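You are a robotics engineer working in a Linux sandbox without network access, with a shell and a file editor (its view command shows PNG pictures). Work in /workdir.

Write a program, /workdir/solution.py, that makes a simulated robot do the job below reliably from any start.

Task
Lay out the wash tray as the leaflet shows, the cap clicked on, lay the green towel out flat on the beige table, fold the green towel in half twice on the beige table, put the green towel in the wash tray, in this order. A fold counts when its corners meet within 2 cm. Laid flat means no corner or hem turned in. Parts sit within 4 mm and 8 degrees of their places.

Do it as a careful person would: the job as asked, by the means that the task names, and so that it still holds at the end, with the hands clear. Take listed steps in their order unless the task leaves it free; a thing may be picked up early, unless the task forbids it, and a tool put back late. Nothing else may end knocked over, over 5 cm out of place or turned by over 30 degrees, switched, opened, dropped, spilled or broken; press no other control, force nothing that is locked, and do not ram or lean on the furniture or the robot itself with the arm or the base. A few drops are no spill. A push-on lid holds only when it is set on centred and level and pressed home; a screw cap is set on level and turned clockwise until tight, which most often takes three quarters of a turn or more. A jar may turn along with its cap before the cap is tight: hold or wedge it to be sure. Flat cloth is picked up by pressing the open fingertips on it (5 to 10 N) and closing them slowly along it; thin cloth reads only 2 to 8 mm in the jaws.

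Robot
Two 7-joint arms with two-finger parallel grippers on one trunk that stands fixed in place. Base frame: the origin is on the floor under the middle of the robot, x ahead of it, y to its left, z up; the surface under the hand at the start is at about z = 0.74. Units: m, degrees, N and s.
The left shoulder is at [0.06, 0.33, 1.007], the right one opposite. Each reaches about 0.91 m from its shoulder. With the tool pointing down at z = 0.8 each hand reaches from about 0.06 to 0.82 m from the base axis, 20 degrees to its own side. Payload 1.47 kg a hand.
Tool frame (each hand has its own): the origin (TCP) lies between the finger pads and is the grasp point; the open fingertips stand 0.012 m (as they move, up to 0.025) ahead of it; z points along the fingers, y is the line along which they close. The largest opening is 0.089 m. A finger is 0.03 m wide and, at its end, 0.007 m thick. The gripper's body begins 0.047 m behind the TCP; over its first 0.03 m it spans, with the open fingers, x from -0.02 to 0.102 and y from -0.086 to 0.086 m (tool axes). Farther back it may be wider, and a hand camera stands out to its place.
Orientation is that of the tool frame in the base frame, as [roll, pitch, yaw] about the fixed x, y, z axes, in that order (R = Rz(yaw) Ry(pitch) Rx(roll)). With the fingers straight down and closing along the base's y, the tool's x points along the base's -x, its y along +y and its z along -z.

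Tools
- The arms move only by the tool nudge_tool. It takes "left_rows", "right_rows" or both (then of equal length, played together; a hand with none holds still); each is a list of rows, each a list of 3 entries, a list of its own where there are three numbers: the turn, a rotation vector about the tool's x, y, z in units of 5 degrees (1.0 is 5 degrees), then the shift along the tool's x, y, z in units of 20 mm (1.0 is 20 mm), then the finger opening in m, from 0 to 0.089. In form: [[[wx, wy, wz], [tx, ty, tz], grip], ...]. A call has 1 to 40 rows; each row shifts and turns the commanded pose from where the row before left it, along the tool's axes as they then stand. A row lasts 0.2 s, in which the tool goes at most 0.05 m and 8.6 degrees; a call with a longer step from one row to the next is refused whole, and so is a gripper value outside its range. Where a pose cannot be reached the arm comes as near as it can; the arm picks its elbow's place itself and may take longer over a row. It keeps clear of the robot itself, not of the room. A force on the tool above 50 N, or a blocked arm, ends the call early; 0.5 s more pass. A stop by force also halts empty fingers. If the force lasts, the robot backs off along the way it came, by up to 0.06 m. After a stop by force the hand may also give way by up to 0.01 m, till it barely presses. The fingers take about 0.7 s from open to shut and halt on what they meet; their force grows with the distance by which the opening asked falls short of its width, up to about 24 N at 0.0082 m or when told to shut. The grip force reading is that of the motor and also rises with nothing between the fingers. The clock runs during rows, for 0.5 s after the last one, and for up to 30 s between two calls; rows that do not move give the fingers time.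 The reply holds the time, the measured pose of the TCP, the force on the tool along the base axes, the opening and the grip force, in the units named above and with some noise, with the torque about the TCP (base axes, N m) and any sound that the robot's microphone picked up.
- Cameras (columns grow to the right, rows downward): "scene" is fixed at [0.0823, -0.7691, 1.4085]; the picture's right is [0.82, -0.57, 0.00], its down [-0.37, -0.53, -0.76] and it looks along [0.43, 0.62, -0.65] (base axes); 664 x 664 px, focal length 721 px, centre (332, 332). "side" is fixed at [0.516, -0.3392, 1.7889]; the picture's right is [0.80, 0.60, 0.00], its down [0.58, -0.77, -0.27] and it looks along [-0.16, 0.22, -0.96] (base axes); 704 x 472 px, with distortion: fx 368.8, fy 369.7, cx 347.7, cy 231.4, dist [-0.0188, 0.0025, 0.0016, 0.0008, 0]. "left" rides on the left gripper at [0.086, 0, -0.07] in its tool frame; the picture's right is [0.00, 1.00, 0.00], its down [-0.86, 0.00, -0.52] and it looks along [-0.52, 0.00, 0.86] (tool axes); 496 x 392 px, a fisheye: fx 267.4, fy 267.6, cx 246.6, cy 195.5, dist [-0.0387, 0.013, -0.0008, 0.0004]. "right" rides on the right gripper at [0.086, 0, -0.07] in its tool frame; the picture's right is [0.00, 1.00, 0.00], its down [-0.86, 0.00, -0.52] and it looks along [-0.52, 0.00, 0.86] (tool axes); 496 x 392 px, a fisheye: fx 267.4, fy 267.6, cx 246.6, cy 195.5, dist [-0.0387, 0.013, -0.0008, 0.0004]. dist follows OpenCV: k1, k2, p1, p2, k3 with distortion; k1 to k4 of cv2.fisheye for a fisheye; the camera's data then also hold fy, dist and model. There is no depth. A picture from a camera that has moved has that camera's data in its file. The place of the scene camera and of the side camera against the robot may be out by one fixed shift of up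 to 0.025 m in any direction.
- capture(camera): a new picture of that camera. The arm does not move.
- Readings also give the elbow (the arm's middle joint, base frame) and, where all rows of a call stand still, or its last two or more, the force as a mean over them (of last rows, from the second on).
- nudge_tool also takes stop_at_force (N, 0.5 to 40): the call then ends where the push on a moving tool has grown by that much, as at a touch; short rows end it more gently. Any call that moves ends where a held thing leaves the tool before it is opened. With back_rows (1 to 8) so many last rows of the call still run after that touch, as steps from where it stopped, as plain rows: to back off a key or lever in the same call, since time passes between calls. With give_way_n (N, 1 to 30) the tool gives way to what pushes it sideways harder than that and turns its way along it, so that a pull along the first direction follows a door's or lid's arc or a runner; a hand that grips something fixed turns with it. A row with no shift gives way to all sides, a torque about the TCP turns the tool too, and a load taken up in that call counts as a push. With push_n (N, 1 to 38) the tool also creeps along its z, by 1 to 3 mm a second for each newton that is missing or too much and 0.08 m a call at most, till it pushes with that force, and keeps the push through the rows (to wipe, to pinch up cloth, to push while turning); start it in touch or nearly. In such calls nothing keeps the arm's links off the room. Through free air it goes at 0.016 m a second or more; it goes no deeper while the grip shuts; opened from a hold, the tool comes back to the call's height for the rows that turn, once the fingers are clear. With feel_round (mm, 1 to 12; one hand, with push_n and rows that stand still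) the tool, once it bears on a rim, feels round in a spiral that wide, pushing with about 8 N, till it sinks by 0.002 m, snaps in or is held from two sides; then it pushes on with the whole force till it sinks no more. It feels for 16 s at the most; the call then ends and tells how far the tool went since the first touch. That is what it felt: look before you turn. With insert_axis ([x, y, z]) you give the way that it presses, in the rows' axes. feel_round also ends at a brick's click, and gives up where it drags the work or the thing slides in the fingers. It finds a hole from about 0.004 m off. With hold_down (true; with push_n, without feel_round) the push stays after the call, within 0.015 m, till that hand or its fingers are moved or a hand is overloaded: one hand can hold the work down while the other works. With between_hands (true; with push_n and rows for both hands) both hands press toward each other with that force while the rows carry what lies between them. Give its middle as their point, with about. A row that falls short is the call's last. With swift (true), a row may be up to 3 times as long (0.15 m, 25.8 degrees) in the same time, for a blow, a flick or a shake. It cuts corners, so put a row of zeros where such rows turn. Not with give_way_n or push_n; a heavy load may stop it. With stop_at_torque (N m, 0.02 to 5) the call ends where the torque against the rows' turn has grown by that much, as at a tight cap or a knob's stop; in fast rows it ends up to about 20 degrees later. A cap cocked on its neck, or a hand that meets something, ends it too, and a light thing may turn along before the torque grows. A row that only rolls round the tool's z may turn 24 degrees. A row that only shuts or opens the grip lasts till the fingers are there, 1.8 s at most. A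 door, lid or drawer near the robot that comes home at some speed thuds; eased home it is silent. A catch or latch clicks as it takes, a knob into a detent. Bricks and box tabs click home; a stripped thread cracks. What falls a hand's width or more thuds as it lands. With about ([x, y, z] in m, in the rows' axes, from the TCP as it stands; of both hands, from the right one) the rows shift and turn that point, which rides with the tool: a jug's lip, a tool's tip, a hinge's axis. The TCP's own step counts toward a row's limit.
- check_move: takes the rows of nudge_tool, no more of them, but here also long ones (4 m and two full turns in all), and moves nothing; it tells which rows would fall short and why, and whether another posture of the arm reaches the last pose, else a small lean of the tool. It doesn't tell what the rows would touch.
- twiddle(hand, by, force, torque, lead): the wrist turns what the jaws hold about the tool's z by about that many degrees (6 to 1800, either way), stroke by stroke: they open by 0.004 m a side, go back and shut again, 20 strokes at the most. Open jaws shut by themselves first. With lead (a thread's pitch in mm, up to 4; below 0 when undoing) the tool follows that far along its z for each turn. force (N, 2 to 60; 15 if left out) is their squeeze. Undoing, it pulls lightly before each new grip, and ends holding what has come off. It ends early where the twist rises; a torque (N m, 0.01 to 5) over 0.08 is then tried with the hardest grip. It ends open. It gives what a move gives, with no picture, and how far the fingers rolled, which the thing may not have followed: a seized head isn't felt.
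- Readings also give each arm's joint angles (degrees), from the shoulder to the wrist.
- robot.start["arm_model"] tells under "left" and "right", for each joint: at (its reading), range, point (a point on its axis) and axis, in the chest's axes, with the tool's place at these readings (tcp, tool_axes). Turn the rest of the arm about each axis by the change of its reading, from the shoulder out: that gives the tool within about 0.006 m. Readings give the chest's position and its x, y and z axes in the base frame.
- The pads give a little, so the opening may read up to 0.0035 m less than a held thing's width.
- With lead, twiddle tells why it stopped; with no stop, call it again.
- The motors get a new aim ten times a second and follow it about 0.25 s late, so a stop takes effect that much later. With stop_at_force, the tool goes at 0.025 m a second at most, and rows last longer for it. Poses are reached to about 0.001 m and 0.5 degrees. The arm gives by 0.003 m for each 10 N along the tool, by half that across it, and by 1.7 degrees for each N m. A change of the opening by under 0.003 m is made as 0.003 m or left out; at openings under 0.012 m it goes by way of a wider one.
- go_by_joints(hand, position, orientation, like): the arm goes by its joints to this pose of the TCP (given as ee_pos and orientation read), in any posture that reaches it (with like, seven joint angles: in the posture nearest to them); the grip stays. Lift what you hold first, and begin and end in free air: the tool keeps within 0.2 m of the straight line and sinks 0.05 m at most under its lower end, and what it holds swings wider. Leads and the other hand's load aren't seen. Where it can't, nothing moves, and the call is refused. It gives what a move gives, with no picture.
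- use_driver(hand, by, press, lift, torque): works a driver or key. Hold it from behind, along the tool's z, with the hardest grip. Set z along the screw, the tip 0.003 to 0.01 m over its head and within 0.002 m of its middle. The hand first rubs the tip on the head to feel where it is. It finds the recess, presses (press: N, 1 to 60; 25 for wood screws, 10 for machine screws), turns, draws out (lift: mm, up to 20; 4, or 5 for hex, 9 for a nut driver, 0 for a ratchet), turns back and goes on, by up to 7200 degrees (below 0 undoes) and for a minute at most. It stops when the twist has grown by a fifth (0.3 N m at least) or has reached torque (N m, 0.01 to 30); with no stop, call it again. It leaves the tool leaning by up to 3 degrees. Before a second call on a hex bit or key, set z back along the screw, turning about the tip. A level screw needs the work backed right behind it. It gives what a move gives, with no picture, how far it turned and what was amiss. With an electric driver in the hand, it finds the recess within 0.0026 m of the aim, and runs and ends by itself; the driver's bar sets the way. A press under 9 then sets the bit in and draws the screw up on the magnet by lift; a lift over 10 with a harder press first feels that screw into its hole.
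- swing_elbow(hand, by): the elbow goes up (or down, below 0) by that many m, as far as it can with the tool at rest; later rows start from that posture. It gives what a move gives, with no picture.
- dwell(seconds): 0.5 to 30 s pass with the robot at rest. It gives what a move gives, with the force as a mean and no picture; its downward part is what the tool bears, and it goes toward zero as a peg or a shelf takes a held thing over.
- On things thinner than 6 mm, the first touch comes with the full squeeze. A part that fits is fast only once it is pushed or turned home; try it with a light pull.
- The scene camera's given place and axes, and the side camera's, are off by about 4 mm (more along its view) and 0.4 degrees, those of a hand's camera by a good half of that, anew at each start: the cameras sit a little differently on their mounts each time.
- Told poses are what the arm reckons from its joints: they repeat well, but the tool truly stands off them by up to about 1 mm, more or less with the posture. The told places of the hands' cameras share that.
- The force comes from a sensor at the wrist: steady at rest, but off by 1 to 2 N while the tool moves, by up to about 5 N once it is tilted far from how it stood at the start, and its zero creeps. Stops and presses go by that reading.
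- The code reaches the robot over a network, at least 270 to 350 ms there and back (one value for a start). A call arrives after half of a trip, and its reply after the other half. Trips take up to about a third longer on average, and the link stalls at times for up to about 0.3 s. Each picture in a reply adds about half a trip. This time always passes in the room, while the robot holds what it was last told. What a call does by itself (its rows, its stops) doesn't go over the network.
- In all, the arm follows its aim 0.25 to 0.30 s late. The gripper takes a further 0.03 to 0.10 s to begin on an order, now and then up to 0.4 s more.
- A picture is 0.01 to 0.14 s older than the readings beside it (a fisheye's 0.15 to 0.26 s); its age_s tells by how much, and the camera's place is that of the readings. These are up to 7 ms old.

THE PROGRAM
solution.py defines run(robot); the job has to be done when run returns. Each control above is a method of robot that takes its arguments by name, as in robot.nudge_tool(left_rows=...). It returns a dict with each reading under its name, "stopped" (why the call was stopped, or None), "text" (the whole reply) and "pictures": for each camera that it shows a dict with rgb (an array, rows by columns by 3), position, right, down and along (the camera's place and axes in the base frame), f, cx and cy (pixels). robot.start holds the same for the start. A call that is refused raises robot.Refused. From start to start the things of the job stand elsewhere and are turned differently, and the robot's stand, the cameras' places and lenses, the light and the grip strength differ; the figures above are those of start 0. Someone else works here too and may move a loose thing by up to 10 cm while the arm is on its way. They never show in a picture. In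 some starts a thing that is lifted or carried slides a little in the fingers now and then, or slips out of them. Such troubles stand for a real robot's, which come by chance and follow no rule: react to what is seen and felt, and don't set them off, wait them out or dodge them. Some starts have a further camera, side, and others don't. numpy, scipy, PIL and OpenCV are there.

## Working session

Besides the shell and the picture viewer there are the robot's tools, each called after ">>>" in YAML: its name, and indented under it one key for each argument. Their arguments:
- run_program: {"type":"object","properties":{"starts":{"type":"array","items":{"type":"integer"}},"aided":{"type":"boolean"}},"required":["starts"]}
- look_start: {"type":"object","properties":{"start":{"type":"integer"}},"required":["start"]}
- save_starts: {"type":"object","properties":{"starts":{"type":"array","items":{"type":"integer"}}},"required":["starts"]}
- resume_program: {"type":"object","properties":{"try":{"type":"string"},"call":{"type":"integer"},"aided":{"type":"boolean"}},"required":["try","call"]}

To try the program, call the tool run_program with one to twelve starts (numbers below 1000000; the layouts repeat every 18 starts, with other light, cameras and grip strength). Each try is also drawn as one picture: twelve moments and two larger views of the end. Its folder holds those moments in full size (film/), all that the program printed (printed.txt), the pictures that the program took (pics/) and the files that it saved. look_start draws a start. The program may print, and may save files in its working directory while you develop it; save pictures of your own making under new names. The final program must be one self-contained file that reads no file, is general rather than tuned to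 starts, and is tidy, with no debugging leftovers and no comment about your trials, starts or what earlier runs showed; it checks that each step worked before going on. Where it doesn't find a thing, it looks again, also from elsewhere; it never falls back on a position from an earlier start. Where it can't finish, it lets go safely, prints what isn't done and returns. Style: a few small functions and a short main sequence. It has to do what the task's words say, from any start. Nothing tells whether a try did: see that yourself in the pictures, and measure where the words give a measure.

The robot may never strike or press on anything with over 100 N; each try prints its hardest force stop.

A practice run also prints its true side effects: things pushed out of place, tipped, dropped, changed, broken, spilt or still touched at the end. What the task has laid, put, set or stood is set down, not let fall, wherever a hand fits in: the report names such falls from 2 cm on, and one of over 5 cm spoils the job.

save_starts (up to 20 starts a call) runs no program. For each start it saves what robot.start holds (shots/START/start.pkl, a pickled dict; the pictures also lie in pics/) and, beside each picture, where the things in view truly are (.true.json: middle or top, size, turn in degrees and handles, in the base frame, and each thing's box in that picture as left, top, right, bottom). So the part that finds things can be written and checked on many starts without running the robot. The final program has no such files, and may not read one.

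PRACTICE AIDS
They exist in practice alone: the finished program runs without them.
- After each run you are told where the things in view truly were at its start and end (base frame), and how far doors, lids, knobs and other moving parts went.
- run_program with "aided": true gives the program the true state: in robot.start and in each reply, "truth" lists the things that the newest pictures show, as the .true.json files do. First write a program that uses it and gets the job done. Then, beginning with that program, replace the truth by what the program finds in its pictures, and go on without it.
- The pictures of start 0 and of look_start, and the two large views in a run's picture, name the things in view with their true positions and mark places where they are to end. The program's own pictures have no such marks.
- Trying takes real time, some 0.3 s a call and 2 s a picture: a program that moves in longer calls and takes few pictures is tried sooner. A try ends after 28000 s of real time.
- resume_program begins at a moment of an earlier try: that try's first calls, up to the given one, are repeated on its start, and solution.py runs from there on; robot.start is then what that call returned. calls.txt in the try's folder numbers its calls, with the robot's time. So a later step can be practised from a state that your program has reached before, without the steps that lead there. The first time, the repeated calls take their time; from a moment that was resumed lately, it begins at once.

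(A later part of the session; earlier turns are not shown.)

```bash
cd /workdir; cat src/parts.py src/room.py
```

```text
# ---------------------------------------------------------------- the parts of the wash tray

def label_signs(pose, view):
    """For each degree round the bottle, how surely a view shows its white label (above 0) or its yellow wall."""
    pose, normals = fit(BOTTLE, pose, [view], reaches=(0.004, 0.002))[0], np.c_[heading(np.arange(360)).T, np.zeros(360)]
    ring = at(pose[:2], pose[2]) + 0.025 * normals + np.linspace(0.04, 0.062, 5)[:, None, None] * UP
    distance, pixels = np.linalg.norm(view.place - ring, axis=-1), view.pixels(ring)
    facing = np.clip(np.sum((view.place - ring) * normals, -1) / distance - 0.2, 0, 1) * sample(view.clear, pixels)
    return np.sum(facing ** 2 / distance * np.clip(4 * sample(view.tint[..., 1], pixels) + 1.4, -1, 1), 0)


def label_bearing(signs):
    score = ndimage.uniform_filter1d(signs, 161, mode="wrap")
    return bearing(heading(np.flatnonzero(score > score.max() - 1e-4 * np.ptp(score))).sum(1))


class Part:
    """A loose part: how high over its foot the fingertips take it, and where it was last seen."""

    def __init__(self, name, shape, tips):
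        self.name, self.shape, self.tips = name, shape, tips
        self.pose, self.signs, self.barred = None, np.zeros(360), []

    def holds(self):
        """Ways to take it, upright ones first: the yaw against its own, the lean, and its width between the fingers."""
        shape = self.shape
        sides = [(yaw, shape.width) for yaw in range(0, 360, 20 if shape.round else 180)]
        sides += [(yaw, shape.length) for yaw in (90, 270) if not shape.round and shape.length < 0.08]
        return [(yaw, lean, width) for lean in (0, -15, 15, -30, 30, -42, -54) for yaw, width in sides]

    def grasp(self, pose, hold):
        yaw, lean, width = hold
        axes = down(pose[3] + yaw, lean)
        pads = at(pose[:2], pose[2] + 0.006 + max(self.tips, 0.011 * bool(lean)))
        return pads + (0.006 - fingertip(width)) * axes[:, 2], axes

    def spot(self, views, wanted, heights=(0.0,)):
        """Takes its pose from the views, if they show it."""
        results = [] if self.pose is None else [fit(self.shape, self.pose, views)]
        for height in heights:
            if not any(agreement > 0.7 for _, agreement in results):
                results.append(find(self.shape, views, wanted, height))
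        pose, agreement = max(results, key=lambda result: result[1])
        if agreement < (0.35 if self.pose is not None and np.linalg.norm(pose[:2] - self.pose[:2]) < 0.01 else 0.45):
            note("spot", self.name, "NOT FOUND", results)
            return False
        if self.shape is BOTTLE:
            stayed = self.pose is not None and np.linalg.norm(pose[:2] - self.pose[:2]) < 0.008
            self.signs = stayed * self.signs + sum(label_signs(pose, view) for view in views)
            pose[3] = label_bearing(self.signs)
        elif self.pose is not None:
            pose[3] = self.pose[3] + (0 if self.shape.round else wrap(pose[3] - self.pose[3], 180))
        note("spot", self.name, pose, round(agreement, 2))
        self.pose = pose
        return True

    def off(self, goal):
        """How far it is from a pose: the shift in m, and the turn in degrees."""
        period = {BOTTLE: 360, CAP: 1e-6}.get(self.shape, 180)
        return np.linalg.norm(self.pose[:2] - goal[:2]), abs(wrap(self.pose[3] - goal[3], period))


class Layout:
    """Brings the parts to their places in the tray."""

    def __init__(self, bench):
        self.bench, self.placed = bench, []
        self.parts = [Part("soap dish", DISH, 0.010), Part("soap", SOAP, 0.014), Part("scrubber", SCRUBBER, 0.016),
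                      Part("bottle", BOTTLE, 0.046), Part("cap", CAP, 0.005)]
        self.take_stock()

    def take_stock(self):
        """Finds the parts that are not yet placed in the bench's survey, and takes all parts out of its clutter."""
        bench = self.bench
        for part in self.parts:
            if part in self.placed or part.spot(bench.views, bench.may_lie, (0.0, BAY, DECK)):
                beside = cKDTree(posed(part.shape.solid, part.pose)[:, :2]).query(bench.clutter[:, :2])[0] < 0.022
                bench.clutter = bench.clutter[~beside]

    def solids(self, *without):
        things = [posed(part.shape.solid, part.pose) for part in self.parts if part not in without and part.pose is not None]
        return np.vstack([self.bench.leaflet, *things])

    def tree(self, *without):
        return cKDTree(np.vstack([self.bench.clutter, self.solids(*without)]))

    def goal(self, part):
        dish, _, _, bottle, _ = self.parts
        if part.shape is SOAP:
            return dish.pose + [0, 0, 0.004, 0]
        if part.shape is CAP:
            return bottle.pose + [0, 0, 0.094, 0]
        y, height, yaw = {DISH: (0.085, 0.020, 90), SCRUBBER: (-0.008, 0.018, 0), BOTTLE: (-0.0905, 0.008, 180)}[part.shape]
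        return np.r_[self.bench.in_tray(0.1055, y)[:2], height, yaw + self.bench.tray[3]]

    def carries(self, tree, hand, part, hold, goals):
        """Ways to carry the part to one of the goals, low ones first, each with the room that it leaves."""
        bench, (start, axes) = self.bench, part.grasp(part.pose, hold)
        load = (posed(part.shape.solid[::2], part.pose) - start) @ axes
        for height, goal, via in itertools.product((0.015, 0.05, 0.08, 0.12, 0.18), goals, ([], [(0.09, 0.2)], [(-0.02, 0.2)])):
            end, turned = part.grasp(goal, hold)
            first, last = (place + UP * max(height - foot, 0.036 * (foot > 0)) for place, foot in ((start, part.pose[2]), (end, goal[2])))
            between = [bench.in_tray(*point, start[2] - TABLE - part.pose[2] + max(height, 0.05)) for point in via]
            poses = [(first, axes)] + bench.route(hand, (first, axes), between + [last], turned)
            free = room(tree, poses, hold[2], load)
            if free > 0 and bench.reaches(hand, [(end, turned), poses[0]] + poses[::-2]):
                yield free, goal, poses

    def free_spots(self, tree, hand, part):
        """Poses on the table where the right hand can take the part upright."""
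        shoulder = self.bench.model[hand].shoulder[:2]
        spots = [self.bench.in_tray(x, y, 0.01) for y in (0.23, 0.29, 0.35, 0.41) for x in (0.14, 0.08, 0.2, 0.02, -0.04)]
        spots.sort(key=lambda spot: -round(min(tree.query(spot)[0], 0.085), 2))
        return [np.r_[spot[:2], 0, part.pose[3] + bearing(spot[:2] - shoulder) - bearing(part.pose[:2] - shoulder) + extra]
                for spot in spots if self.bench.reaches("right", [(spot + 0.15 * UP, down(180))]) for extra in (0, 50, -50)][:9]

    def plans(self, tree, part, direct):
        """Ways to move the part, to its place if direct and else to a free spot, each with the room that it leaves."""
        bench = self.bench
        for hold, hand in itertools.product(part.holds(), ("right", "left")):
            if (hand, hold) in part.barred or direct and (hand == "left" or hold[1] or hold[2] > part.shape.width):
                continue
            place, axes = part.grasp(part.pose, hold)
            approach = [(place - back * axes[:, 2], axes) for back in (0, 0.03, 0.07, 0.11)]
            if not bench.reaches(hand, approach[::3]):
                continue
            free = room(tree, approach, min(hold[2] + 0.02, OPEN))
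            if free < -0.02:
                continue
            turns = {BOTTLE: [0], CAP: range(0, 360, 90)}.get(part.shape, [0, 180])
            goals = [self.goal(part) + [0, 0, 0, yaw] for yaw in turns] if direct else self.free_spots(tree, hand, part)
            way = first_roomy(self.carries(tree, hand, part, hold, goals), 0.012)
            if way:
                yield min(free, way[0]), hand, hold, *way[1:]

    def best_plan(self, part, kinds=(True, False), absent=None):
        """The first roomy way to move the part, as if the absent one were not there."""
        tree = self.tree(part, absent)
        return first_roomy((plan for direct in kinds for plan in self.plans(tree, part, direct)), 0.008) or (-1.0,)

    def plan(self, part):
        """The part to move next and how: this one, or else a loose one that is in its way."""
        best = self.best_plan(part)
        loose = [other for other in self.parts if other is not part and other not in self.placed and other.pose is not None]
        for other in sorted(loose, key=lambda other: other.off(part.pose)[0]) if best[0] < 0.003 else []:
            if self.best_plan(part, absent=other)[0] > best[0] + 0.003:
                aside = self.best_plan(other, [False])
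                if aside[0] > best[0]:
                    part, best = other, aside
                    break
        note("plan", part.name, best[:4], best[0] > -1 and best[4][0][0])
        if best[0] < -0.008:
            raise Failed(f"the {part.name} is out of reach")
        return part, *best[1:]

    def approach(self, part, hand, hold):
        """Comes down to the part, looking at it on the way; False if it is not where it was."""
        bench, before = self.bench, part.pose
        bench.park(OTHER[hand])
        for back in (0.11, 0.05):
            place, axes = part.grasp(part.pose, hold)
            if not bench.travel(hand, place - back * axes[:, 2], axes, OPEN):
                part.barred.append((hand, hold))
                return False
            if not part.spot([bench.look(hand)], lambda pose: np.linalg.norm(pose[:2] - before[:2]) < 0.16 and bench.may_lie(pose)
                             or np.linalg.norm(pose[:2] - before[:2]) < 0.03, [before[2]]):
                part.pose = None
                return False
            shift, twist = part.off(before)
            if shift > 0.012 or twist > 12:
                return False
        return True

    def pick(self, part, hand, hold):
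        bench, (place, axes) = self.bench, part.grasp(part.pose, hold)
        bench.move(hand, place - 0.03 * axes[:, 2], axes, min(hold[2] + 0.02, OPEN), speed=0.1, least=2)
        bench.move(hand, place, axes, stop_at_force=5)
        if np.linalg.norm(bench.place(hand) - place) < 0.008:
            bench.move(hand, grip=hold[2] + 0.004, least=2)
            bench.move(hand, grip=hold[2] - 0.012, least=5)
            if abs(bench.gap(hand) - hold[2]) < 0.006:
                part.barred = []
                return True
        part.barred.append((hand, hold))
        self.let_go(hand, hold[2])
        return False

    def let_go(self, hand, width):
        bench = self.bench
        bench.move(hand, grip=min(width + 0.012, OPEN), least=3)
        bench.move(hand, bench.place(hand) - 0.05 * bench.axes(hand)[:, 2], speed=0.12)

    def sag(self, part, hand, hold):
        """How far the camera shows the part to hang below its intended seat in the fingers."""
        bench = self.bench
        yaw = bearing([bench.axes(hand)[1, 1], -bench.axes(hand)[0, 1]]) - hold[0]
        meant = np.r_[bench.place(hand) - part.grasp(np.array([0, 0, 0, yaw]), hold)[0], yaw]
        seen, agreement = fit(part.shape, meant, [bench.look(hand)], [2], (0.008, 0.004, 0.002))
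        note("inhand", meant, seen - meant, round(agreement, 2))
        return meant[2] - seen[2] if agreement > 0.2 else np.nan

    def set_down(self, part, hand, hold, goal, slide):
        """Lowers the part till it bears and works it in where it has met a rim; True if it is down."""
        bench, (place, axes) = self.bench, part.grasp(goal, hold)
        if goal[2] > 0:
            bench.move(hand, place + (0.028 + slide) * UP, axes, speed=0.1)
        bench.move(hand, place - 0.008 * UP, axes, speed=0.015 if goal[2] > 0 else 0.025, stop_at_force=4)
        for options in ({}, {"feel_round": 4}):
            if goal[2] > 0 and bench.place(hand)[2] > place[2] + slide + (0.005 if part.shape is CAP else 0.003):
                bench.move(hand, least=10, push_n=8, **options)
        note("down", bench.place(hand) - place, slide)
        if goal[2] > 0 and part.shape is CAP:
            return self.press_home(hand)
        return goal[2] == 0 or -0.006 < bench.place(hand)[2] - place[2] < slide + 0.004

    def press_home(self, hand):
        """Presses the cap harder and harder till it is heard to click."""
        for push in (10, 14, 18, 23, 29):
            if not self.bench.snapped:
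                self.bench.move(hand, least=6, push_n=push)
        return self.bench.snapped

    def shift(self, part):
        """Makes one move: the part to its place if that can be done, else it or one in its way to a free spot."""
        bench = self.bench
        part, hand, hold, goal, poses = self.plan(part)
        if not self.approach(part, hand, hold) or not self.pick(part, hand, hold):
            return
        sag, aim = self.sag(part, hand, hold) if goal[2] > 0 else np.nan, goal
        while True:
            bench.follow([{hand: (*pose, None)} for pose in poses], speed=0.15)
            part.pose, part.signs = goal, 0.1 * np.roll(part.signs, round(goal[3] - part.pose[3]))
            if abs(bench.gap(hand) - hold[2]) > 0.006:
                part.pose = None
                break
            slide = np.nan_to_num(self.sag(part, hand, hold) - sag) if goal[2] > 0 else 0.0
            if self.set_down(part, hand, hold, goal, np.clip(slide, 0, 0.012)):
                break
            tree = self.tree(part)
            way = first_roomy(self.carries(tree, hand, part, hold, self.free_spots(tree, hand, part)), 0.012)
            if not way:
                break
            _, goal, poses = way
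        self.let_go(hand, hold[2])
        if goal is not aim:
            self.inspect(aim)

    def inspect(self, place):
        """Looks at a place in the tray from two sides, and measures the tray and the parts in it anew."""
        bench, views = self.bench, []
        for yaw in (-55, 55):
            if bench.travel("right", at(place[:2] - 0.07 * heading(yaw), 0.16), down(yaw), OPEN):
                views.append(bench.look("right"))
        tray, agreement = fit(TRAY, bench.tray, views)
        note("tray", tray, agreement)
        bench.tray = tray if agreement > 0.3 else bench.tray
        for part in self.placed:
            if np.linalg.norm(part.pose[:2] - place[:2]) < 0.02:
                part.spot(views, None, ())
        return views

    def seated(self, part):
        """Tells from a close look whether the part sits in its place."""
        if part.off(self.goal(part))[0] > 0.02:
            return False
        views = self.inspect(self.goal(part))
        if not part.spot(views, None, ()):
            part.pose = None
            return False
        shift, twist = part.off(self.goal(part))
        rise = fit(part.shape, part.pose, views, (0, 1, 2, 3))[0][2] - self.goal(part)[2]
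        note("seated", part.name, shift, twist, rise)
        return shift < 0.003 and twist < 4.5 and rise < 0.003

    def put(self, part):
        self.bench.snapped = False
        for _ in range(12):
            if part.pose is None:
                self.bench.survey()
                self.take_stock()
            elif self.bench.snapped if part.shape is CAP else self.seated(part):
                return self.placed.append(part)
            elif part.pose is not None:
                self.shift(part)
        raise Failed(f"the {part.name} is not in its place")


def first_roomy(options, enough):
    """The first option whose room is enough, else the roomiest."""
    best = None
    for option in options:
        if option[0] >= enough:
            return option
        best = option if best is None or option[0] > best[0] else best
    return best


# ---------------------------------------------------------------- the work place

# how high a thing of each colour may stand over the table
TALLEST = {"table": -1, "white": 0.14, "grey": 0.07, "dark": 1, "wood": 0.03, "green": 0.08, "pink": 0.16,
           "magenta": 0.16, "orange": 0.04, "yellow": 0.11, "blue": 0.14}
HIGH = TABLE + 0.27
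PARK = {"left": (np.array([0.36, 0.40, 1.10]), down(35, -15)), "right": (np.array([0.36, -0.40, 1.10]), down(-35, -15))}


def obstacles(views):
    """Points of a 1 cm grid that stand on the table and that every view shows as filled by something."""
    grid = np.moveaxis(np.mgrid[0.15:1.05:0.01, -0.7:0.8:0.01, TABLE + 0.01:TABLE + 0.175:0.01], 0, -1)
    filled, seen = np.ones(grid.shape[:3], bool), np.zeros(grid.shape[:3])
    for view in views:
        points = grid[filled]
        pixels = view.pixels(points)
        shown = sample(view.clear, pixels) > 0.99
        limits = ndimage.maximum_filter(np.float32([TALLEST[name] for name in NAMES])[view.labels], 5)
        seen[filled] += shown
        filled[filled.copy()] = ~shown | (sample(limits, pixels) > points[:, 2] - TABLE - 0.005)
    filled &= seen >= 3
    for level in range(1, filled.shape[2]):
        below = ndimage.binary_closing(filled[..., level - 1], np.ones((3, 3))) | filled[..., level - 1]
        filled[..., level] &= below | np.roll(below, 1, 0)
    return grid[filled]


def easel(ups, sides, backs=0.0):
    """Points of the leaflet's easel, by their shares of the way up, to the left, and from the card to the prop."""
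    ups, sides, backs = (np.ravel(shares) for shares in np.broadcast_arrays(ups, sides, backs))
    return np.c_[0.145 * ups - 0.0965 + 0.193 * (1 - ups) * backs, 0.21 * sides, 0.265 * ups]


def find_leaflet(views, tray):
    """The points that the leaflet fills: it stands behind the tray, where a white border meets the table."""
    poses = np.mgrid[0.27:0.44:0.01, -0.01:0.15:0.01, 0:1, -16:17:4].reshape(4, -1).T + tray
    borders = [np.vstack([easel(np.linspace(0.08, 0.7, 8), [[-1 - grow / 0.21], [1 + grow / 0.21]]),
                          easel(-grow / 0.3, np.linspace(-0.9, 0.9, 14))]) for grow in (-0.009, 0.009)]
    inner, outer = (np.array([posed(border, pose) for pose in poses]) for border in borders)
    score = sum(sample(view.mask("white", "grey") * view.clear, view.pixels(inner))
                * sample(view.mask("table", "wood") * view.clear, view.pixels(outer)) for view in views).sum(1)
    note("leaflet", poses[score.argmax()] - tray, score.max())
    return posed(easel(*np.mgrid[0:1:24j, -1.02:1.02:36j, 0:1:12j]), poses[score.argmax()])


def hand_spheres(gap):
    """The gripper as spheres [x, y, z, radius] in the tool frame."""
    half = [(0.007, gap / 2 + 0.005, 0.012, 0.008), (-0.007, gap / 2 + 0.005, 0.012, 0.008), (0, gap / 2 + 0.008, -0.015, 0.015),
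            (0, gap / 2 + 0.02, -0.045, 0.018), (0, gap / 2 + 0.03, -0.065, 0.016),
            (0, 0.018, -0.075, 0.036), (0, 0.018, -0.11, 0.036), (0, 0.015, -0.14, 0.038)]
    middle = [(-0.042, 0, -0.098, 0.024), (0.088, 0, -0.075, 0.022), (0.06, 0, -0.11, 0.012), (0, 0, -0.18, 0.045), (0, 0, -0.24, 0.055)]
    return np.vstack([half, np.array(half) * [1, -1, 1, 1], middle])


class Bench(Arms):
    """The robot together with what it has seen of the table."""

    def __init__(self, robot):
        super().__init__(robot)
        self.mount = {hand: np.zeros(6) for hand in SIDE}
        self.beige = {hand: View(robot.start["pictures"][hand]).beige for hand in SIDE}
        self.views, self.tray, self.clutter, self.leaflet = [], None, None, None

    def look(self, hand):
        return View(self.robot.capture(camera=hand)["pictures"][hand], self.mount[hand], self.beige[hand])

    def travel(self, hand, place, axes, grip=None):
        """Takes an empty hand up, over and down to a pose."""
        here, high = self.place(hand), HIGH
        if np.linalg.norm(here - place) < 0.07 and Rotation.from_matrix(axes @ self.axes(hand).T).magnitude() < 0.3:
            return self.move(hand, place, axes, grip)
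        if here[2] < high - 0.01:
            self.move(hand, self.over(hand, here, self.axes(hand), high), speed=0.24)
        above = self.over(hand, place, axes, high)
        if not self.swing(hand, above, axes):
            if self.grip[OTHER[hand]] > 0:
                self.park(OTHER[hand])
            if not self.swing(hand, above, axes):
                return False
        if np.linalg.norm(above - place) > 0.002 or grip is not None and abs(grip - self.grip[hand]) > 0.002:
            return self.move(hand, place, axes, grip, speed=0.24)
        return True

    def over(self, hand, place, axes, height):
        """A place at that height over the given one, drawn toward the shoulder as far as the arm needs it."""
        inward = unit((self.model[hand].shoulder - place) * [1, 1, 0])
        for shift in np.arange(0, 0.2, 0.02):
            above = np.r_[place[:2], max(place[2], height)] + shift * inward
            if self.model[hand].solve(above, axes, margin=3.0) is not None:
                return above
        return np.r_[place[:2], max(place[2], height)]

    def park(self, hand):
        place, axes = PARK[hand]
        if np.linalg.norm(self.place(hand) - place) > 0.02:
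            if self.place(hand)[2] < HIGH - 0.01:
                self.move(hand, self.over(hand, self.place(hand), self.axes(hand), HIGH), speed=0.24)
            self.swing(hand, place, axes)

    def survey(self, shift=0.0):
        """Pictures of the whole table from both hands, and the clutter that they show."""
        self.views = []
        for hand, far in (("left", 0.22), ("right", -0.13)):
            self.park(OTHER[hand])
            for place, axes in ((np.array([0.43, SIDE[hand] * 0.05 + shift, 1.09]), down(-SIDE[hand] * 10, -12)),
                                (np.array([0.69, far + shift, 1.09]), down(180, 25, 0)), PARK[hand]):
                if self.travel(hand, place, axes, OPEN):
                    self.views.append(self.look(hand))
        self.clutter = obstacles(self.views)

    def measure_tray(self):
        """Finds the tray and uses it to calibrate the right hand's camera."""
        for shift in (0.0, -0.06, 0.06):
            self.survey(shift)
            pose, agreement = find(TRAY, self.views)
            if agreement > 0.3:
                break
        else:
            raise Failed("the wash tray was not found")
        pose[3] = wrap(pose[3], 90)
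        self.leaflet = find_leaflet(self.views, pose)
        own = self.views[-3:]
        for yaw, height, ahead in ((-90, 0.15, 0.10), (-180, 0.24, 0.08), (-270, 0.15, 0.10)):
            place, axes = posed(np.array([ahead, 0, height]), pose), down(yaw + pose[3], -8)
            if self.travel("right", place, axes):
                own.append(self.look("right"))
        self.mount["right"], self.tray = calibrate(TRAY, pose, own)
        self.views += own[3:]
        self.clutter = obstacles(self.views)

    def in_tray(self, x, y, height=0.0):
        return posed(np.array([x, y, height]), self.tray)

    def from_tray(self, points):
        """How far points lie ahead of the tray's middle and to its left."""
        return ((np.asarray(points)[..., :2] - self.tray[:2]) @ turn(UP, self.tray[3])[:2, :2]).T

    def may_lie(self, pose):
        """Whether a loose part can rest in that pose: on the open table, or in the tray."""
        x, y = self.from_tray(pose)
        if abs(x) < 0.153 and abs(y) < 0.145:
            return pose[2] > 0 and (pose[2] > BAY) == (x > 0.06)
        return pose[2] == 0 and -0.19 < x < 0.5 and -0.2 < y < (0.85 if x > 0.17 else 0.61)

    def retire(self):
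        """Sets down whatever a hand still holds, and takes both hands out of the way."""
        for hand in SIDE:
            if self.gap(hand) > self.grip[hand] + 0.0015 and self.now[hand + "_grasp_force"] > 3:
                self.move(hand, at(self.place(hand), 0.015), stop_at_force=4)
                self.move(hand, grip=min(self.gap(hand) + 0.02, OPEN), least=3)
            self.park(hand)


def room(tree, poses, gap, load=np.zeros((0, 3))):
    """The least distance from the gripper, and from points that it carries, to the points of a tree."""
    spheres = np.vstack([hand_spheres(gap), np.c_[load, np.zeros(len(load))]])
    centres = np.array([place + spheres[:, :3] @ axes.T for place, axes in poses])
    over_table = np.where(spheres[:, 3] > 0.015, centres[..., 2] - TABLE, 1.0)
    return (np.minimum(tree.query(centres, distance_upper_bound=0.12)[0], over_table) - spheres[:, 3]).min()
```

```bash
cd /workdir; cat src/cam.py; diff src/towel.py src_022/towel.py; cat tl.sh fl.sh sl.sh mkx.sh
```

```text
# ---------------------------------------------------------------- pictures

# log(red/green), log(blue/green) and log brightness, each against the beige table
COLOURS = {
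    "table": [(0, 0, 0), (0, 0.02, -0.5)],
    "white": [(-0.055, 0.13, 0.35), (-0.06, 0.14, -0.15)],
    "grey": [(-0.09, 0.18, -0.7)],
    "dark": [(0, 0.1, -1.5)],
    "wood": [(0.2, -0.11, -0.3), (0.27, -0.2, -0.9)],
    "green": [(-0.64, -0.15, -0.6), (-0.3, -0.05, -0.45), (-0.6, -0.1, -1.4)],
    "pink": [(0.38, 0.28, 0.1)],
    "magenta": [(0.58, 0.43, -0.55)],
    "orange": [(0.5, -0.55, -0.25), (0.62, -0.7, -0.7)],
    "yellow": [(0.13, -0.65, -0.2), (0.15, -1.2, -0.8)],
    "blue": [(-0.7, 0.65, -0.7)],
}
NAMES = list(COLOURS)
FINGER_ROWS = 335


def tint(rgb):
    logs = np.log(cv2.GaussianBlur(rgb.astype(np.float32), (0, 0), 1.0) + 4)
    return np.stack([logs[..., 0] - logs[..., 1], logs[..., 2] - logs[..., 1], logs.mean(-1)], -1)


def sample(image, pixels):
    """Reads an image between its pixels; 0 beyond its edge."""
    return ndimage.map_coordinates(image, [pixels[..., 1], pixels[..., 0]], order=1)


class View:
    """A picture of a hand's fisheye camera: its geometry and the colour name of each pixel."""

    def __init__(self, picture, mount=np.zeros(6), beige=None):
        self.rgb = picture["rgb"]
        self.told = np.array(picture["position"], float), np.array([picture[k] for k in ("right", "down", "along")], float).T
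        self.focal = np.array([picture["f"], picture["fy"]])
        self.centre = np.array([picture["cx"], picture["cy"]])
        self.lens = np.r_[picture["dist"][::-1], 1.0]
        self.remount(mount)
        self.tint = tint(self.rgb)
        self.beige = self.table_tint() if beige is None else beige
        self.tint -= self.beige
        shades = [(index, shade) for index, name in enumerate(NAMES) for shade in COLOURS[name]]
        distance = [(((self.tint - np.float32(shade)) * np.float32([1, 1, 0.16])) ** 2).sum(-1) for _, shade in shades]
        self.labels = np.array([index for index, _ in shades])[np.argmin(distance, 0)]
        self.labels[FINGER_ROWS:] = NAMES.index("dark")
        blocked = cv2.morphologyEx(self.mask("dark"), cv2.MORPH_OPEN, np.ones((9, 9)))
        self.clear = 1 - cv2.dilate(blocked, np.ones((7, 7)))

    def remount(self, mount):
        """Corrects the told pose by a shift (m) and a turn (rad) along the camera's axes."""
        place, axes = self.told
        self.place, self.axes = place + axes @ mount[:3], axes @ Rotation.from_rotvec(mount[3:]).as_matrix()

    def table_tint(self):
        """The commonest light tint in front of the robot."""
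        pixels = self.pixels(np.mgrid[0.3:0.8:0.01, -0.3:0.4:0.01, TABLE:TABLE + 0.001].reshape(3, -1).T).astype(int)
        columns, rows = pixels[np.all((pixels > 5) & (pixels < [490, 300]), 1)].T
        tints = self.tint[rows, columns][self.tint[rows, columns, 2] > 3.8]
        alike = np.linalg.norm(tints[::10, None, :2] - tints[:, :2], axis=2) < 0.03
        return np.median(tints[alike[alike.sum(1).argmax()]], 0)

    def mask(self, *names):
        return np.isin(self.labels, [NAMES.index(name) for name in names]).astype(np.float32)

    def pixels(self, points):
        local = (points - self.place) @ self.axes
        radius = np.hypot(local[..., 0], local[..., 1]) + 1e-12
        angle = np.minimum(np.arctan2(radius, local[..., 2]), 1.5)
        return self.centre + self.focal * local[..., :2] * (angle * np.polyval(self.lens, angle ** 2) / radius)[..., None]

    def rays(self, pixels):
        flat = (np.asarray(pixels, float) - self.centre) / self.focal
        angle = radius = np.linalg.norm(flat, axis=-1) + 1e-12
        for _ in range(5):
            angle = radius / np.polyval(self.lens, angle ** 2)
        return np.concatenate([flat * (np.sin(angle) / radius)[..., None], np.cos(angle)[..., None]], -1) @ self.axes.T

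    def ground(self, pixels, height=0.0):
        """Where the rays of these pixels come down to a height over the table."""
        rays = self.rays(pixels)
        return self.place + rays * ((TABLE + height - self.place[2]) / np.minimum(rays[..., 2], -1e-3))[..., None]


# ---------------------------------------------------------------- rigid things; a pose is [x, y, height of the foot, yaw]

class Shape:
    """A convex thing of one colour: a rounded rectangle, drawn in by some inset at each height."""

    def __init__(self, colours, length, width, radius, profile):
        self.colours, self.length, self.width = colours.split(), length, width
        self.height, self.round = profile[-1][0], radius * 2 >= length
        self.middle = (profile[0][0] + self.height) / 2
        ways = heading(np.arange(7.5, 360, 15)).T
        centres = np.sign(ways) * (np.array([length, width]) / 2 - radius)
        self.points = np.vstack([np.c_[centres + ways * (radius - inset), np.full(len(ways), z)] for z, inset in profile])
        box = np.array(list(itertools.product(*(np.linspace(-0.5, 0.5, count) for count in (7, 5, 7)))))
        box = box[np.hypot(box[:, 0], box[:, 1]) < (0.57 if self.round else 1)]
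        self.solid = (box + UP / 2) * [length, width, self.height]


def posed(points, pose):
    return points @ turn(UP, pose[3]).T + at(pose[:2], pose[2])


def outline(shape, pose, view, count=80):
    """Points of the shape that lie along its outline in a view, with their pixels and outward normals."""
    rays = posed(shape.points, pose) - view.place
    flat = rays[:, :2] / np.maximum(-rays[:, 2:], 1e-3)
    loop = cv2.convexHull(flat.astype(np.float32), returnPoints=False).ravel()
    loop = np.r_[loop, loop[0]]
    run = np.r_[0, np.cumsum(np.linalg.norm(np.diff(flat[loop], axis=0), axis=1))]
    points = np.stack([np.interp(np.linspace(0, run[-1], count, endpoint=False), run, c) for c in shape.points[loop].T], 1)
    pixels = view.pixels(posed(points, pose))
    normals = (np.roll(pixels, 1, 0) - np.roll(pixels, -1, 0))[:, ::-1] * [1, -1]
    normals *= np.sign(np.sum(normals * (pixels - pixels.mean(0)))) / (np.linalg.norm(normals, axis=1, keepdims=True) + 1e-9)
    return points, pixels, normals


def edges(shape, pose, view, reach):
    """Outline points whose colour edge lies within reach (m), that edge's pixels, the normals, and how many were in sight."""
    points, pixels, normals = outline(shape, pose, view)
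    span = max(2.5, reach * view.focal[0] / np.linalg.norm(at(pose[:2], pose[2]) - view.place))
    steps = np.arange(-span - 1, span + 1.01, 0.5)
    lines = pixels[:, None] + steps[:, None] * normals[:, None]
    profile = ndimage.gaussian_filter1d(sample(view.mask(*shape.colours), lines), 2.0, axis=1, mode="nearest")
    fall = profile[:, :-1] - profile[:, 1:]
    crossing = (profile[:, :-1] >= 0.5) & (profile[:, 1:] < 0.5)
    offsets = steps[:-1] + 0.5 * (profile[:, :-1] - 0.5) / np.maximum(fall, 1e-6)
    offset = offsets[np.arange(len(points)), np.where(crossing, np.abs(offsets), 1e9).argmin(1)]
    found = pixels + np.clip(offset, -99, 99)[:, None] * normals
    in_sight = (sample(view.clear, pixels) > 0.99) & ((pose[2] < 0.007) | (pose[2] + points[:, 2] > DECK))
    good = crossing.any(1) & in_sight & (sample(view.clear, found) > 0.99)
    return points[good], found[good], normals[good], in_sight.sum()


def misfit(pose, views, matches):
    return np.concatenate([np.sum((view.pixels(posed(points, pose)) - found) * normals, 1)
                           for view, (points, found, normals, _) in zip(views, matches)])


def fit(shape, pose, views, free=(0, 1, 3), reaches=(0.015, 0.008, 0.004, 0.002)):
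    """Fits the shape's outline to the views; gives the pose and the share of the outline that agrees."""
    pose, free = np.array(pose, float), [i for i in free if i != 3 or not shape.round]
    scale = np.array([0.001, 0.001, 0.001, 1.0])[free]

    def moved(change):
        return pose + np.bincount(free, change * scale, 4)

    for reach in reaches:
        matches = [edges(shape, pose, view, reach) for view in views]
        if sum(len(match[0]) for match in matches) < 15:
            return pose, 0.0
        pose = moved(optimize.least_squares(lambda change: np.r_[misfit(moved(change), views, matches), 0.05 * change],
                                            np.zeros(len(free)), loss="cauchy", f_scale=reach * 350, max_nfev=8).x)
    return pose, np.sum(np.abs(misfit(pose, views, matches)) < 2.2) / max(sum(match[3] for match in matches), 45)


def find(shape, views, wanted=lambda pose: True, height=0.0):
    """The pose that agrees best with all views, starting from the blobs of the shape's colour in each."""
    tried, best = [], (None, 0.0)
    for view in views:
        mask = cv2.morphologyEx(view.mask(*shape.colours), cv2.MORPH_OPEN, np.ones((3, 3))).astype(np.uint8)
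        for contour in cv2.findContours(mask, cv2.RETR_EXTERNAL, cv2.CHAIN_APPROX_NONE)[0]:
            centre, sides, yaw = cv2.minAreaRect(view.ground(contour[:, 0], height + shape.middle)[:, :2].astype(np.float32))
            pose = np.array([*centre, height, yaw + 90 * (sides[1] > sides[0])])
            sized = 0.5 * shape.width < min(sides) and max(sides) < 1.3 * shape.length + 2 * shape.height
            if not sized or not wanted(pose) or sum(np.linalg.norm(pose[:2] - old) < 0.01 for old in tried) > 1:
                continue
            tried.append(pose[:2])
            best = max(best, fit(shape, pose, views), key=lambda result: result[1])
    return best


def calibrate(shape, pose, views):
    """The camera's true seat on its mount, and the shape's pose, from views of it from several sides."""
    scale, state = np.r_[0.001, 0.001, 0, 0.2, [0.001] * 3, [0.002] * 3], np.zeros(10)

    def errors(state, matches):
        for view in views:
            view.remount(state[4:] * scale[4:])
        return np.r_[misfit(pose + state[:4] * scale[:4], views, matches), 0.01 * state[:4], 0.7 * state[4:]]

    for reach in (0.01, 0.005, 0.003):
        matches = [edges(shape, pose + state[:4] * scale[:4], view, reach) for view in views]
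        state = optimize.least_squares(errors, state, args=(matches,), loss="cauchy", f_scale=reach * 250).x
        errors(state, matches)
    return state[4:] * scale[4:], pose + state[:4] * scale[:4]


46c46
<         self.near, self.middle = max(self.origin[0] - 0.135, 0.29), self.origin[1] + 0.375
---
>         self.near, self.middle = max(self.origin[0] - 0.135, 0.29), self.origin[1] + 0.377
48,49c48
<         border = np.mgrid[-0.19:0.21:0.006, 0.616:0.617, 0:0.061:0.006].reshape(3, -1).T + at(self.origin, 0)
<         self.things = np.vstack([bench.clutter[(x > 0.21) | (y > 0.606)], border, things])
---
>         self.things = np.vstack([bench.clutter[(x > 0.21) | (y > 0.606)], things])
99,100c98,99
<     def pinch(self, hand, pinches, thickness=0.0):
<         """Presses the open fingertips on the cloth and closes them along it, till they hold it, and that thick if they can."""
---
>     def pinch(self, hand, pinches):
>         """Presses the open fingertips on the cloth and closes them along it, till they hold it."""
103,104d101
<             if self.holds([hand]):
<                 self.release([hand])
119,121c116,118
<             if self.holds([hand]) and bench.gap(hand) > thickness:
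<                 break
<         return self.holds([hand])
---
>             if self.holds([hand]):
>                 return True
>         return False
158,160c155,156
<         return [abreast(np.array([self.near + 0.135 + way * (0.095 - left), y]), 90, min(width, WIDEST + wider), height, yaws)
<                 for left, height, wider in ((0.26 + swing, 0.305, 0.07), (0.22 + 0.8 * swing, 0.275, 0.07), (0.14 + 0.35 * swing, 0.21, 0.07),
<                                             (0.08, 0.125, 0.03), (0.025, 0.055, 0), (0, 0.032, 0))]
---
>         return [abreast(np.array([self.near + 0.135 + way * (0.095 - left), y]), 90, width, height, yaws) for left, height in (
>             (0.26 + swing, 0.305), (0.22 + 0.8 * swing, 0.275), (0.14 + 0.35 * swing, 0.21), (0.08, 0.125), (0.025, 0.055), (0, 0.032))]
179,180c175,176
<             width = self.stretch() - 0.005
<             for slack, swing in itertools.product(np.arange(0, 0.17, 0.01), (0.06, 0.04, 0.02, 0)):
---
>             width = min(self.stretch() - 0.005, WIDEST)
>             for slack, swing in itertools.product(np.arange(0, 0.1, 0.01), (0.06, 0.04, 0.02, 0)):
220,221c216,217
<     def trail_path(self, hand, tip, yaw, run=0.0):
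<         """Poses that lift a pinched tip till the towel hangs free, run level so far, and trail it out toward the hand's own side."""
---
>     def trail_path(self, hand, tip, yaw):
>         """Poses that lift a pinched tip till the towel hangs free, and trail it out toward the hand's own side."""
224c220
<         start, slope, end = (np.array([x, self.middle + side * y]) for y in (-0.155, run - 0.155, 0.185))
---
>         start, end = np.array([x, self.middle - side * 0.155]), np.array([x, self.middle + side * 0.185])
227,246c223
<             (start, 0.44, 1, 38), (start, 0.52, 1, 48), (slope, 0.52, 1, 48), ((slope + end) / 2, 0.35 + run / 2, 1, 24), (end, 0.2 + run, 1, 0))]
< 
<     def trail(self, hand, tip, yaw):
<         """Trails the towel out till its tail lies flat; gives the tail, the length drawn out and the stripe's slant, or None."""
<         bench, other, result = self.bench, OTHER[hand], None
<         for run in TUNE.get("runs", (0.04, 0, 0.02)) if self.tails else (0, 0.02):
<             poses = self.trail_path(hand, tip, yaw, run)
<             bench.park(other)
<             if not bench.follow([{hand: (*pose, None)} for pose in (poses[3:] if result else poses)], speed=0.16) or not self.holds([hand]):
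<                 return None
<             outline = self.see(other, SIDE[other] * 0.15, 0.25)
<             if not outline.tips:
<                 return None
<             tail = min(outline.tips, key=lambda tip: SIDE[hand] * tip.end[1])
<             result = tail, np.linalg.norm(tail.end - poses[-1][0][:2]) + run, outline.stripe_slant()
<             note("tail", tail.end - self.origin, tail.angle, tail.out, result[1:], run, tail.blunt)
<             tell(self, "TRAIL")
<             if result[1] > 0.35 or 78 < tail.angle < 98 and sum(np.linalg.norm(tip.end - tail.end) < 0.08 for tip in outline.tips) == 1:
<                 break
<         return result
---
>             (start, 0.44, 1, 38), (start, 0.52, 1, 48), ((start + end) / 2, 0.35, 1, 24), (end, 0.2, 1, 0))]
249c226,228
<         """Trails the towel out by a tip; if it comes to its full length, takes its tail too and lays it out between the two."""
---
>         """Trails the towel out by a tip, takes its tail, which is a corner, and lays it out between the two."""
>         bench = self.bench
> 
260c239
<         other = OTHER[hand]
---
>         other, held = OTHER[hand], self.trail_path(hand, tip, grip[1])
262,268c241,247
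<         self.bench.park(other)
<         trailed = self.pinch(hand, grip[2]) and self.trail(hand, tip, grip[1])
<         if trailed:
<             tail, length, slant = trailed
<             self.tails.append(tail.end)
<             if length > 0.33 - 0.02 * max(len(self.tails) - 3, 0):
<                 spin, way = np.clip(wrap(SIDE[other] * 90 - tail.out), -45, 45), SIDE[hand] * slant
---
>         bench.park(other)
>         if self.pinch(hand, grip[2]) and bench.follow([{hand: (*pose, None)} for pose in held], speed=0.16) and self.holds([hand]):
>             trail = self.see(other, SIDE[other] * 0.15, 0.25)
>             tail = min(trail.tips, key=lambda tip: SIDE[hand] * tip.end[1], default=None)
>             note("tail", tail and (tail.end - self.origin, tail.angle, tail.out, trail.stripe_slant(), np.linalg.norm(tail.end - held[-1][0][:2])))
>             if tail and np.linalg.norm(tail.end - held[-1][0][:2]) > TUNE.get("tail", (0.315, 0.3, 0.26))[min(len(self.tails), 2)]:
>                 spin, way = np.clip(wrap(SIDE[other] * 90 - tail.out), -45, 45), SIDE[hand] * trail.stripe_slant()
273a253
>             self.tails += [tail.end] if tail else []
288c268
<             return corners if x.min() > -0.18 and 0.17 < y.min() and y.max() < 0.595 else None
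---
>             return corners if x.min() > -0.18 and 0.168 < y.min() and y.max() < 0.592 else None
297,298c277,278
<             pairs = sorted(outline.long_edges(), key=lambda pair: pair[0] + 2 * (stalls > 0) * all(map(self.was_held, pair[1:])))
<             pairs = (pairs if stalls < 4 else []) + (outline.diagonals() if stalls < 2 else [])
---
>             pairs = sorted(outline.long_edges(), key=lambda pair: pair[0] + (2 if stalls else -1) * all(map(self.was_held, pair[1:])))
>             pairs = pairs + outline.diagonals() if stalls < 2 + 2 * (outline.area > 0.85 * SHORT * LONG) else []
308,309c288
<         depth, aside = (edge - start) @ out, abs((edge - start) @ [-out[1], out[0]])
<         end = start + target - edge + out * (2 * depth + (0.006 + 0.65 * aside if layers == 1 else 0.002))
---
>         end = start + target - edge + out * (2 * (edge - start) @ out - TUNE.get("over%d" % layers, {1: -0.006, 2: -0.002}[layers]))
354c333
<         if grip and self.pinch("right", grip[2], 0.0152):
---
>         if grip and self.pinch("right", grip[2]):
390c369
<                 if corners and self.bench.from_tray(corners["right"])[1].min() > 0.2:
---
>                 if corners:
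#!/bin/bash
for r in "$@"; do echo == $r; W=400 ./sl.sh $r '^(lay_by|lay |open_out|tail|fold|stow|span|IN BAY|The job|Trace|pinch [a-z]* [0-9.]* 0.000)|RESULT' | sed 's/RESULT [a-z]* real \([0-9]*\) .* z .* \([0-9]* [0-9.]*\)$/@\1 \2/; s/open_out/oo/; s/\([0-9][0-9]\)\.[0-9]*/\1/g; s/0\.\([0-9]\)/.\1/g' | awk '{printf "%s | ", $0} END{print ""}' | tr '@' '\n' | cut -c1-${W:-240}; done
#!/bin/bash
for r in "$@"; do echo == $r; W=260 ./sl.sh $r | awk '/^RESULT/{last=$0} /^corners/{lc=$0} /^fold/&&!p{p=1; print last; print lc} p{print}' | grep -v 'SEEN\|WIPE\|^pinch weak' | awk '!(/^corners/ && $0==prev){print} {prev=$0}' | sed 's/RESULT [a-z]* real/R/; s/ d \[.*//; s/\([0-9][0-9]\)\.[0-9]*/\1/g'; done
#!/bin/bash
# sl.sh run [regex]: short log
grep -v '^  #\|TRUE' runs/$1/log.txt | grep -E "${2:-.}" | sed 's/np.float64//g; s/array//g; s/  */ /g; s/, /,/g; s/\[ /[/g; s/\(\.[0-9][0-9][0-9]\)[0-9]*/\1/g; s/[()]//g; s/d01,12,23,30,02,13/d/' | cut -c1-${W:-170}
#!/bin/bash
cd /workdir; ./build.sh src/{head,motion,cam,shapes,room,parts,outline,towel,main,dev}.py tw.py state.py ${1:-eh.py}
```

```bash
cd /workdir; ls runs | grep -E '^02[0-3]' | tr '\n' ' '; for r in runs/02[1-3]_*; do echo $r; awk '/^plan cap/{p=1} p&&/^(down|inhand)/{print} /^corners|^open_out/{p=0}' $r/log.txt | head -8; done 2>/dev/null | cut -c1-200 | head -90
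```

```text
020_start27 021_start27 022_start29 022_start33 022_start35 022_start38 022_start40 022_start44 023_start37 023_start39 023_start41 023_start43 023_start46 023_start48 runs/021_start27
runs/022_start29
down [-0.      0.0007 -0.0004] 0.0
inhand [  0.6353  -0.1595   0.0003 162.6995] [ 0.      0.     -0.0003  0.    ] 0.47
inhand [   0.6029   -0.4802    0.1388 -179.2   ] [ 0.      0.     -0.0002  0.    ] 0.62
down [0.0006 0.0002 0.0007] 0.0
runs/022_start33
inhand [ 0.4411  0.2284 -0.0006 -0.4005] [0.     0.     0.0007 0.    ] 0.78
inhand [   0.5052   -0.4308    0.1362 -178.8007] [0.     0.     0.0034 0.    ] 0.7
down [ 0.0002 -0.0006 -0.0003] 0.0
runs/022_start35
down [ 0.0012 -0.0003  0.0002] 0.0
inhand [  0.5354  -0.06    -0.0001 152.    ] [0.    0.    0.001 0.   ] 0.56
inhand [  0.5012  -0.3792   0.1391 179.6007] [0.     0.     0.0004 0.    ] 0.49
down [0.0006 0.0001 0.0002] 0.0005269239700278958
runs/022_start38
inhand [   0.5973   -0.1121    0.0004 -199.2   ] [ 0.     0.    -0.001  0.   ] 0.44
inhand [   0.5028   -0.4801    0.1375 -179.9   ] [ 0.      0.     -0.0004  0.    ] 0.6
down [0.0003 0.     0.0007] 0.0
runs/022_start40
inhand [  0.7097  -0.0783   0.0007 166.5   ] [ 0.      0.     -0.0011  0.    ] 0.56
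inhand [   0.6035   -0.5319    0.1366 -179.9   ] [ 0.      0.     -0.0013  0.    ] 0.76
down [0.     0.0004 0.0014] 0.00026775034165086404
runs/022_start44
down [ 0.0002 -0.     -0.0003] 0.0
inhand [   0.6636   -0.0469    0.0004 -205.2997] [0.     0.     0.0001 0.    ] 0.44
inhand [   0.5524   -0.4268    0.1396 -180.0002] [0.     0.     0.0017 0.    ] 0.47
down [-0.0002 -0.0003  0.0005] 0.0
runs/023_start37
down [ 0.0004 -0.0004 -0.0005] 0.0
inhand [ 0.5377 -0.1064 -0.0001 62.1   ] [0.     0.     0.0006 0.    ] 0.76
inhand [  0.5049  -0.43     0.1386 179.6014] [ 0.      0.     -0.0016  0.    ] 0.73
down [ 0.0027 -0.0001  0.001 ] 0.0021810011696106937
runs/023_start39
inhand [  0.6156  -0.0756  -0.0004 119.9   ] [0.    0.    0.001 0.   ] 0.84
inhand [  0.503   -0.4817   0.1389 177.0003] [0.     0.     0.0011 0.    ] 0.73
down [0.0003 0.0002 0.    ] 0.0
runs/023_start41
down [0.0003 0.0003 0.0005] 0.0
inhand [ 0.5795 -0.0078  0.0002  9.5998] [ 0.  0. -0.  0.] 0.51
inhand [   0.6033   -0.3296    0.1392 -175.6002] [ 0.      0.     -0.0012  0.    ] 0.76
down [0.0018 0.0009 0.0115] 0.0012186928648623824
down [-0.005  -0.0011  0.0051] 0.0
inhand [   0.5635   -0.0181    0.0001 -143.8998] [0.     0.     0.0003 0.    ] 0.49
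inhand [   0.6014   -0.3298    0.1373 -176.1997] [ 0.  0. -0.  0.] 0.67
down [ 0.0003 -0.0001 -0.0086] 0.0003083646240297903
runs/023_start43
down [-0.      0.0001  0.0002] 0.0
inhand [ 0.6356 -0.0076  0.      7.1   ] [0.     0.     0.0004 0.    ] 0.49
inhand [  0.5985  -0.3291   0.1374 179.8   ] [0.     0.     0.0001 0.    ] 0.69
down [ 0.0005  0.0003 -0.0001] 0.00027022973945520576
runs/023_start46
down [ 0.0008 -0.001  -0.0006] 0.0
inhand [ 0.589  -0.1472 -0.0001 -1.099 ] [0.     0.     0.0009 0.    ] 0.56
inhand [  0.5513  -0.5278   0.1378 179.3986] [ 0.      0.     -0.0011  0.    ] 0.78
down [ 0.0004 -0.0003  0.0005] 0.0019228176297111928
runs/023_start48
inhand [  0.6283   0.0314   0.     170.    ] [ 0.      0.     -0.0001  0.    ] 0.6
inhand [   0.5526   -0.3781    0.1367 -179.0995] [ 0.      0.     -0.0005  0.    ] 0.76
down [ 0.0004 -0.0009  0.0005] 0.00034278723447295266
```

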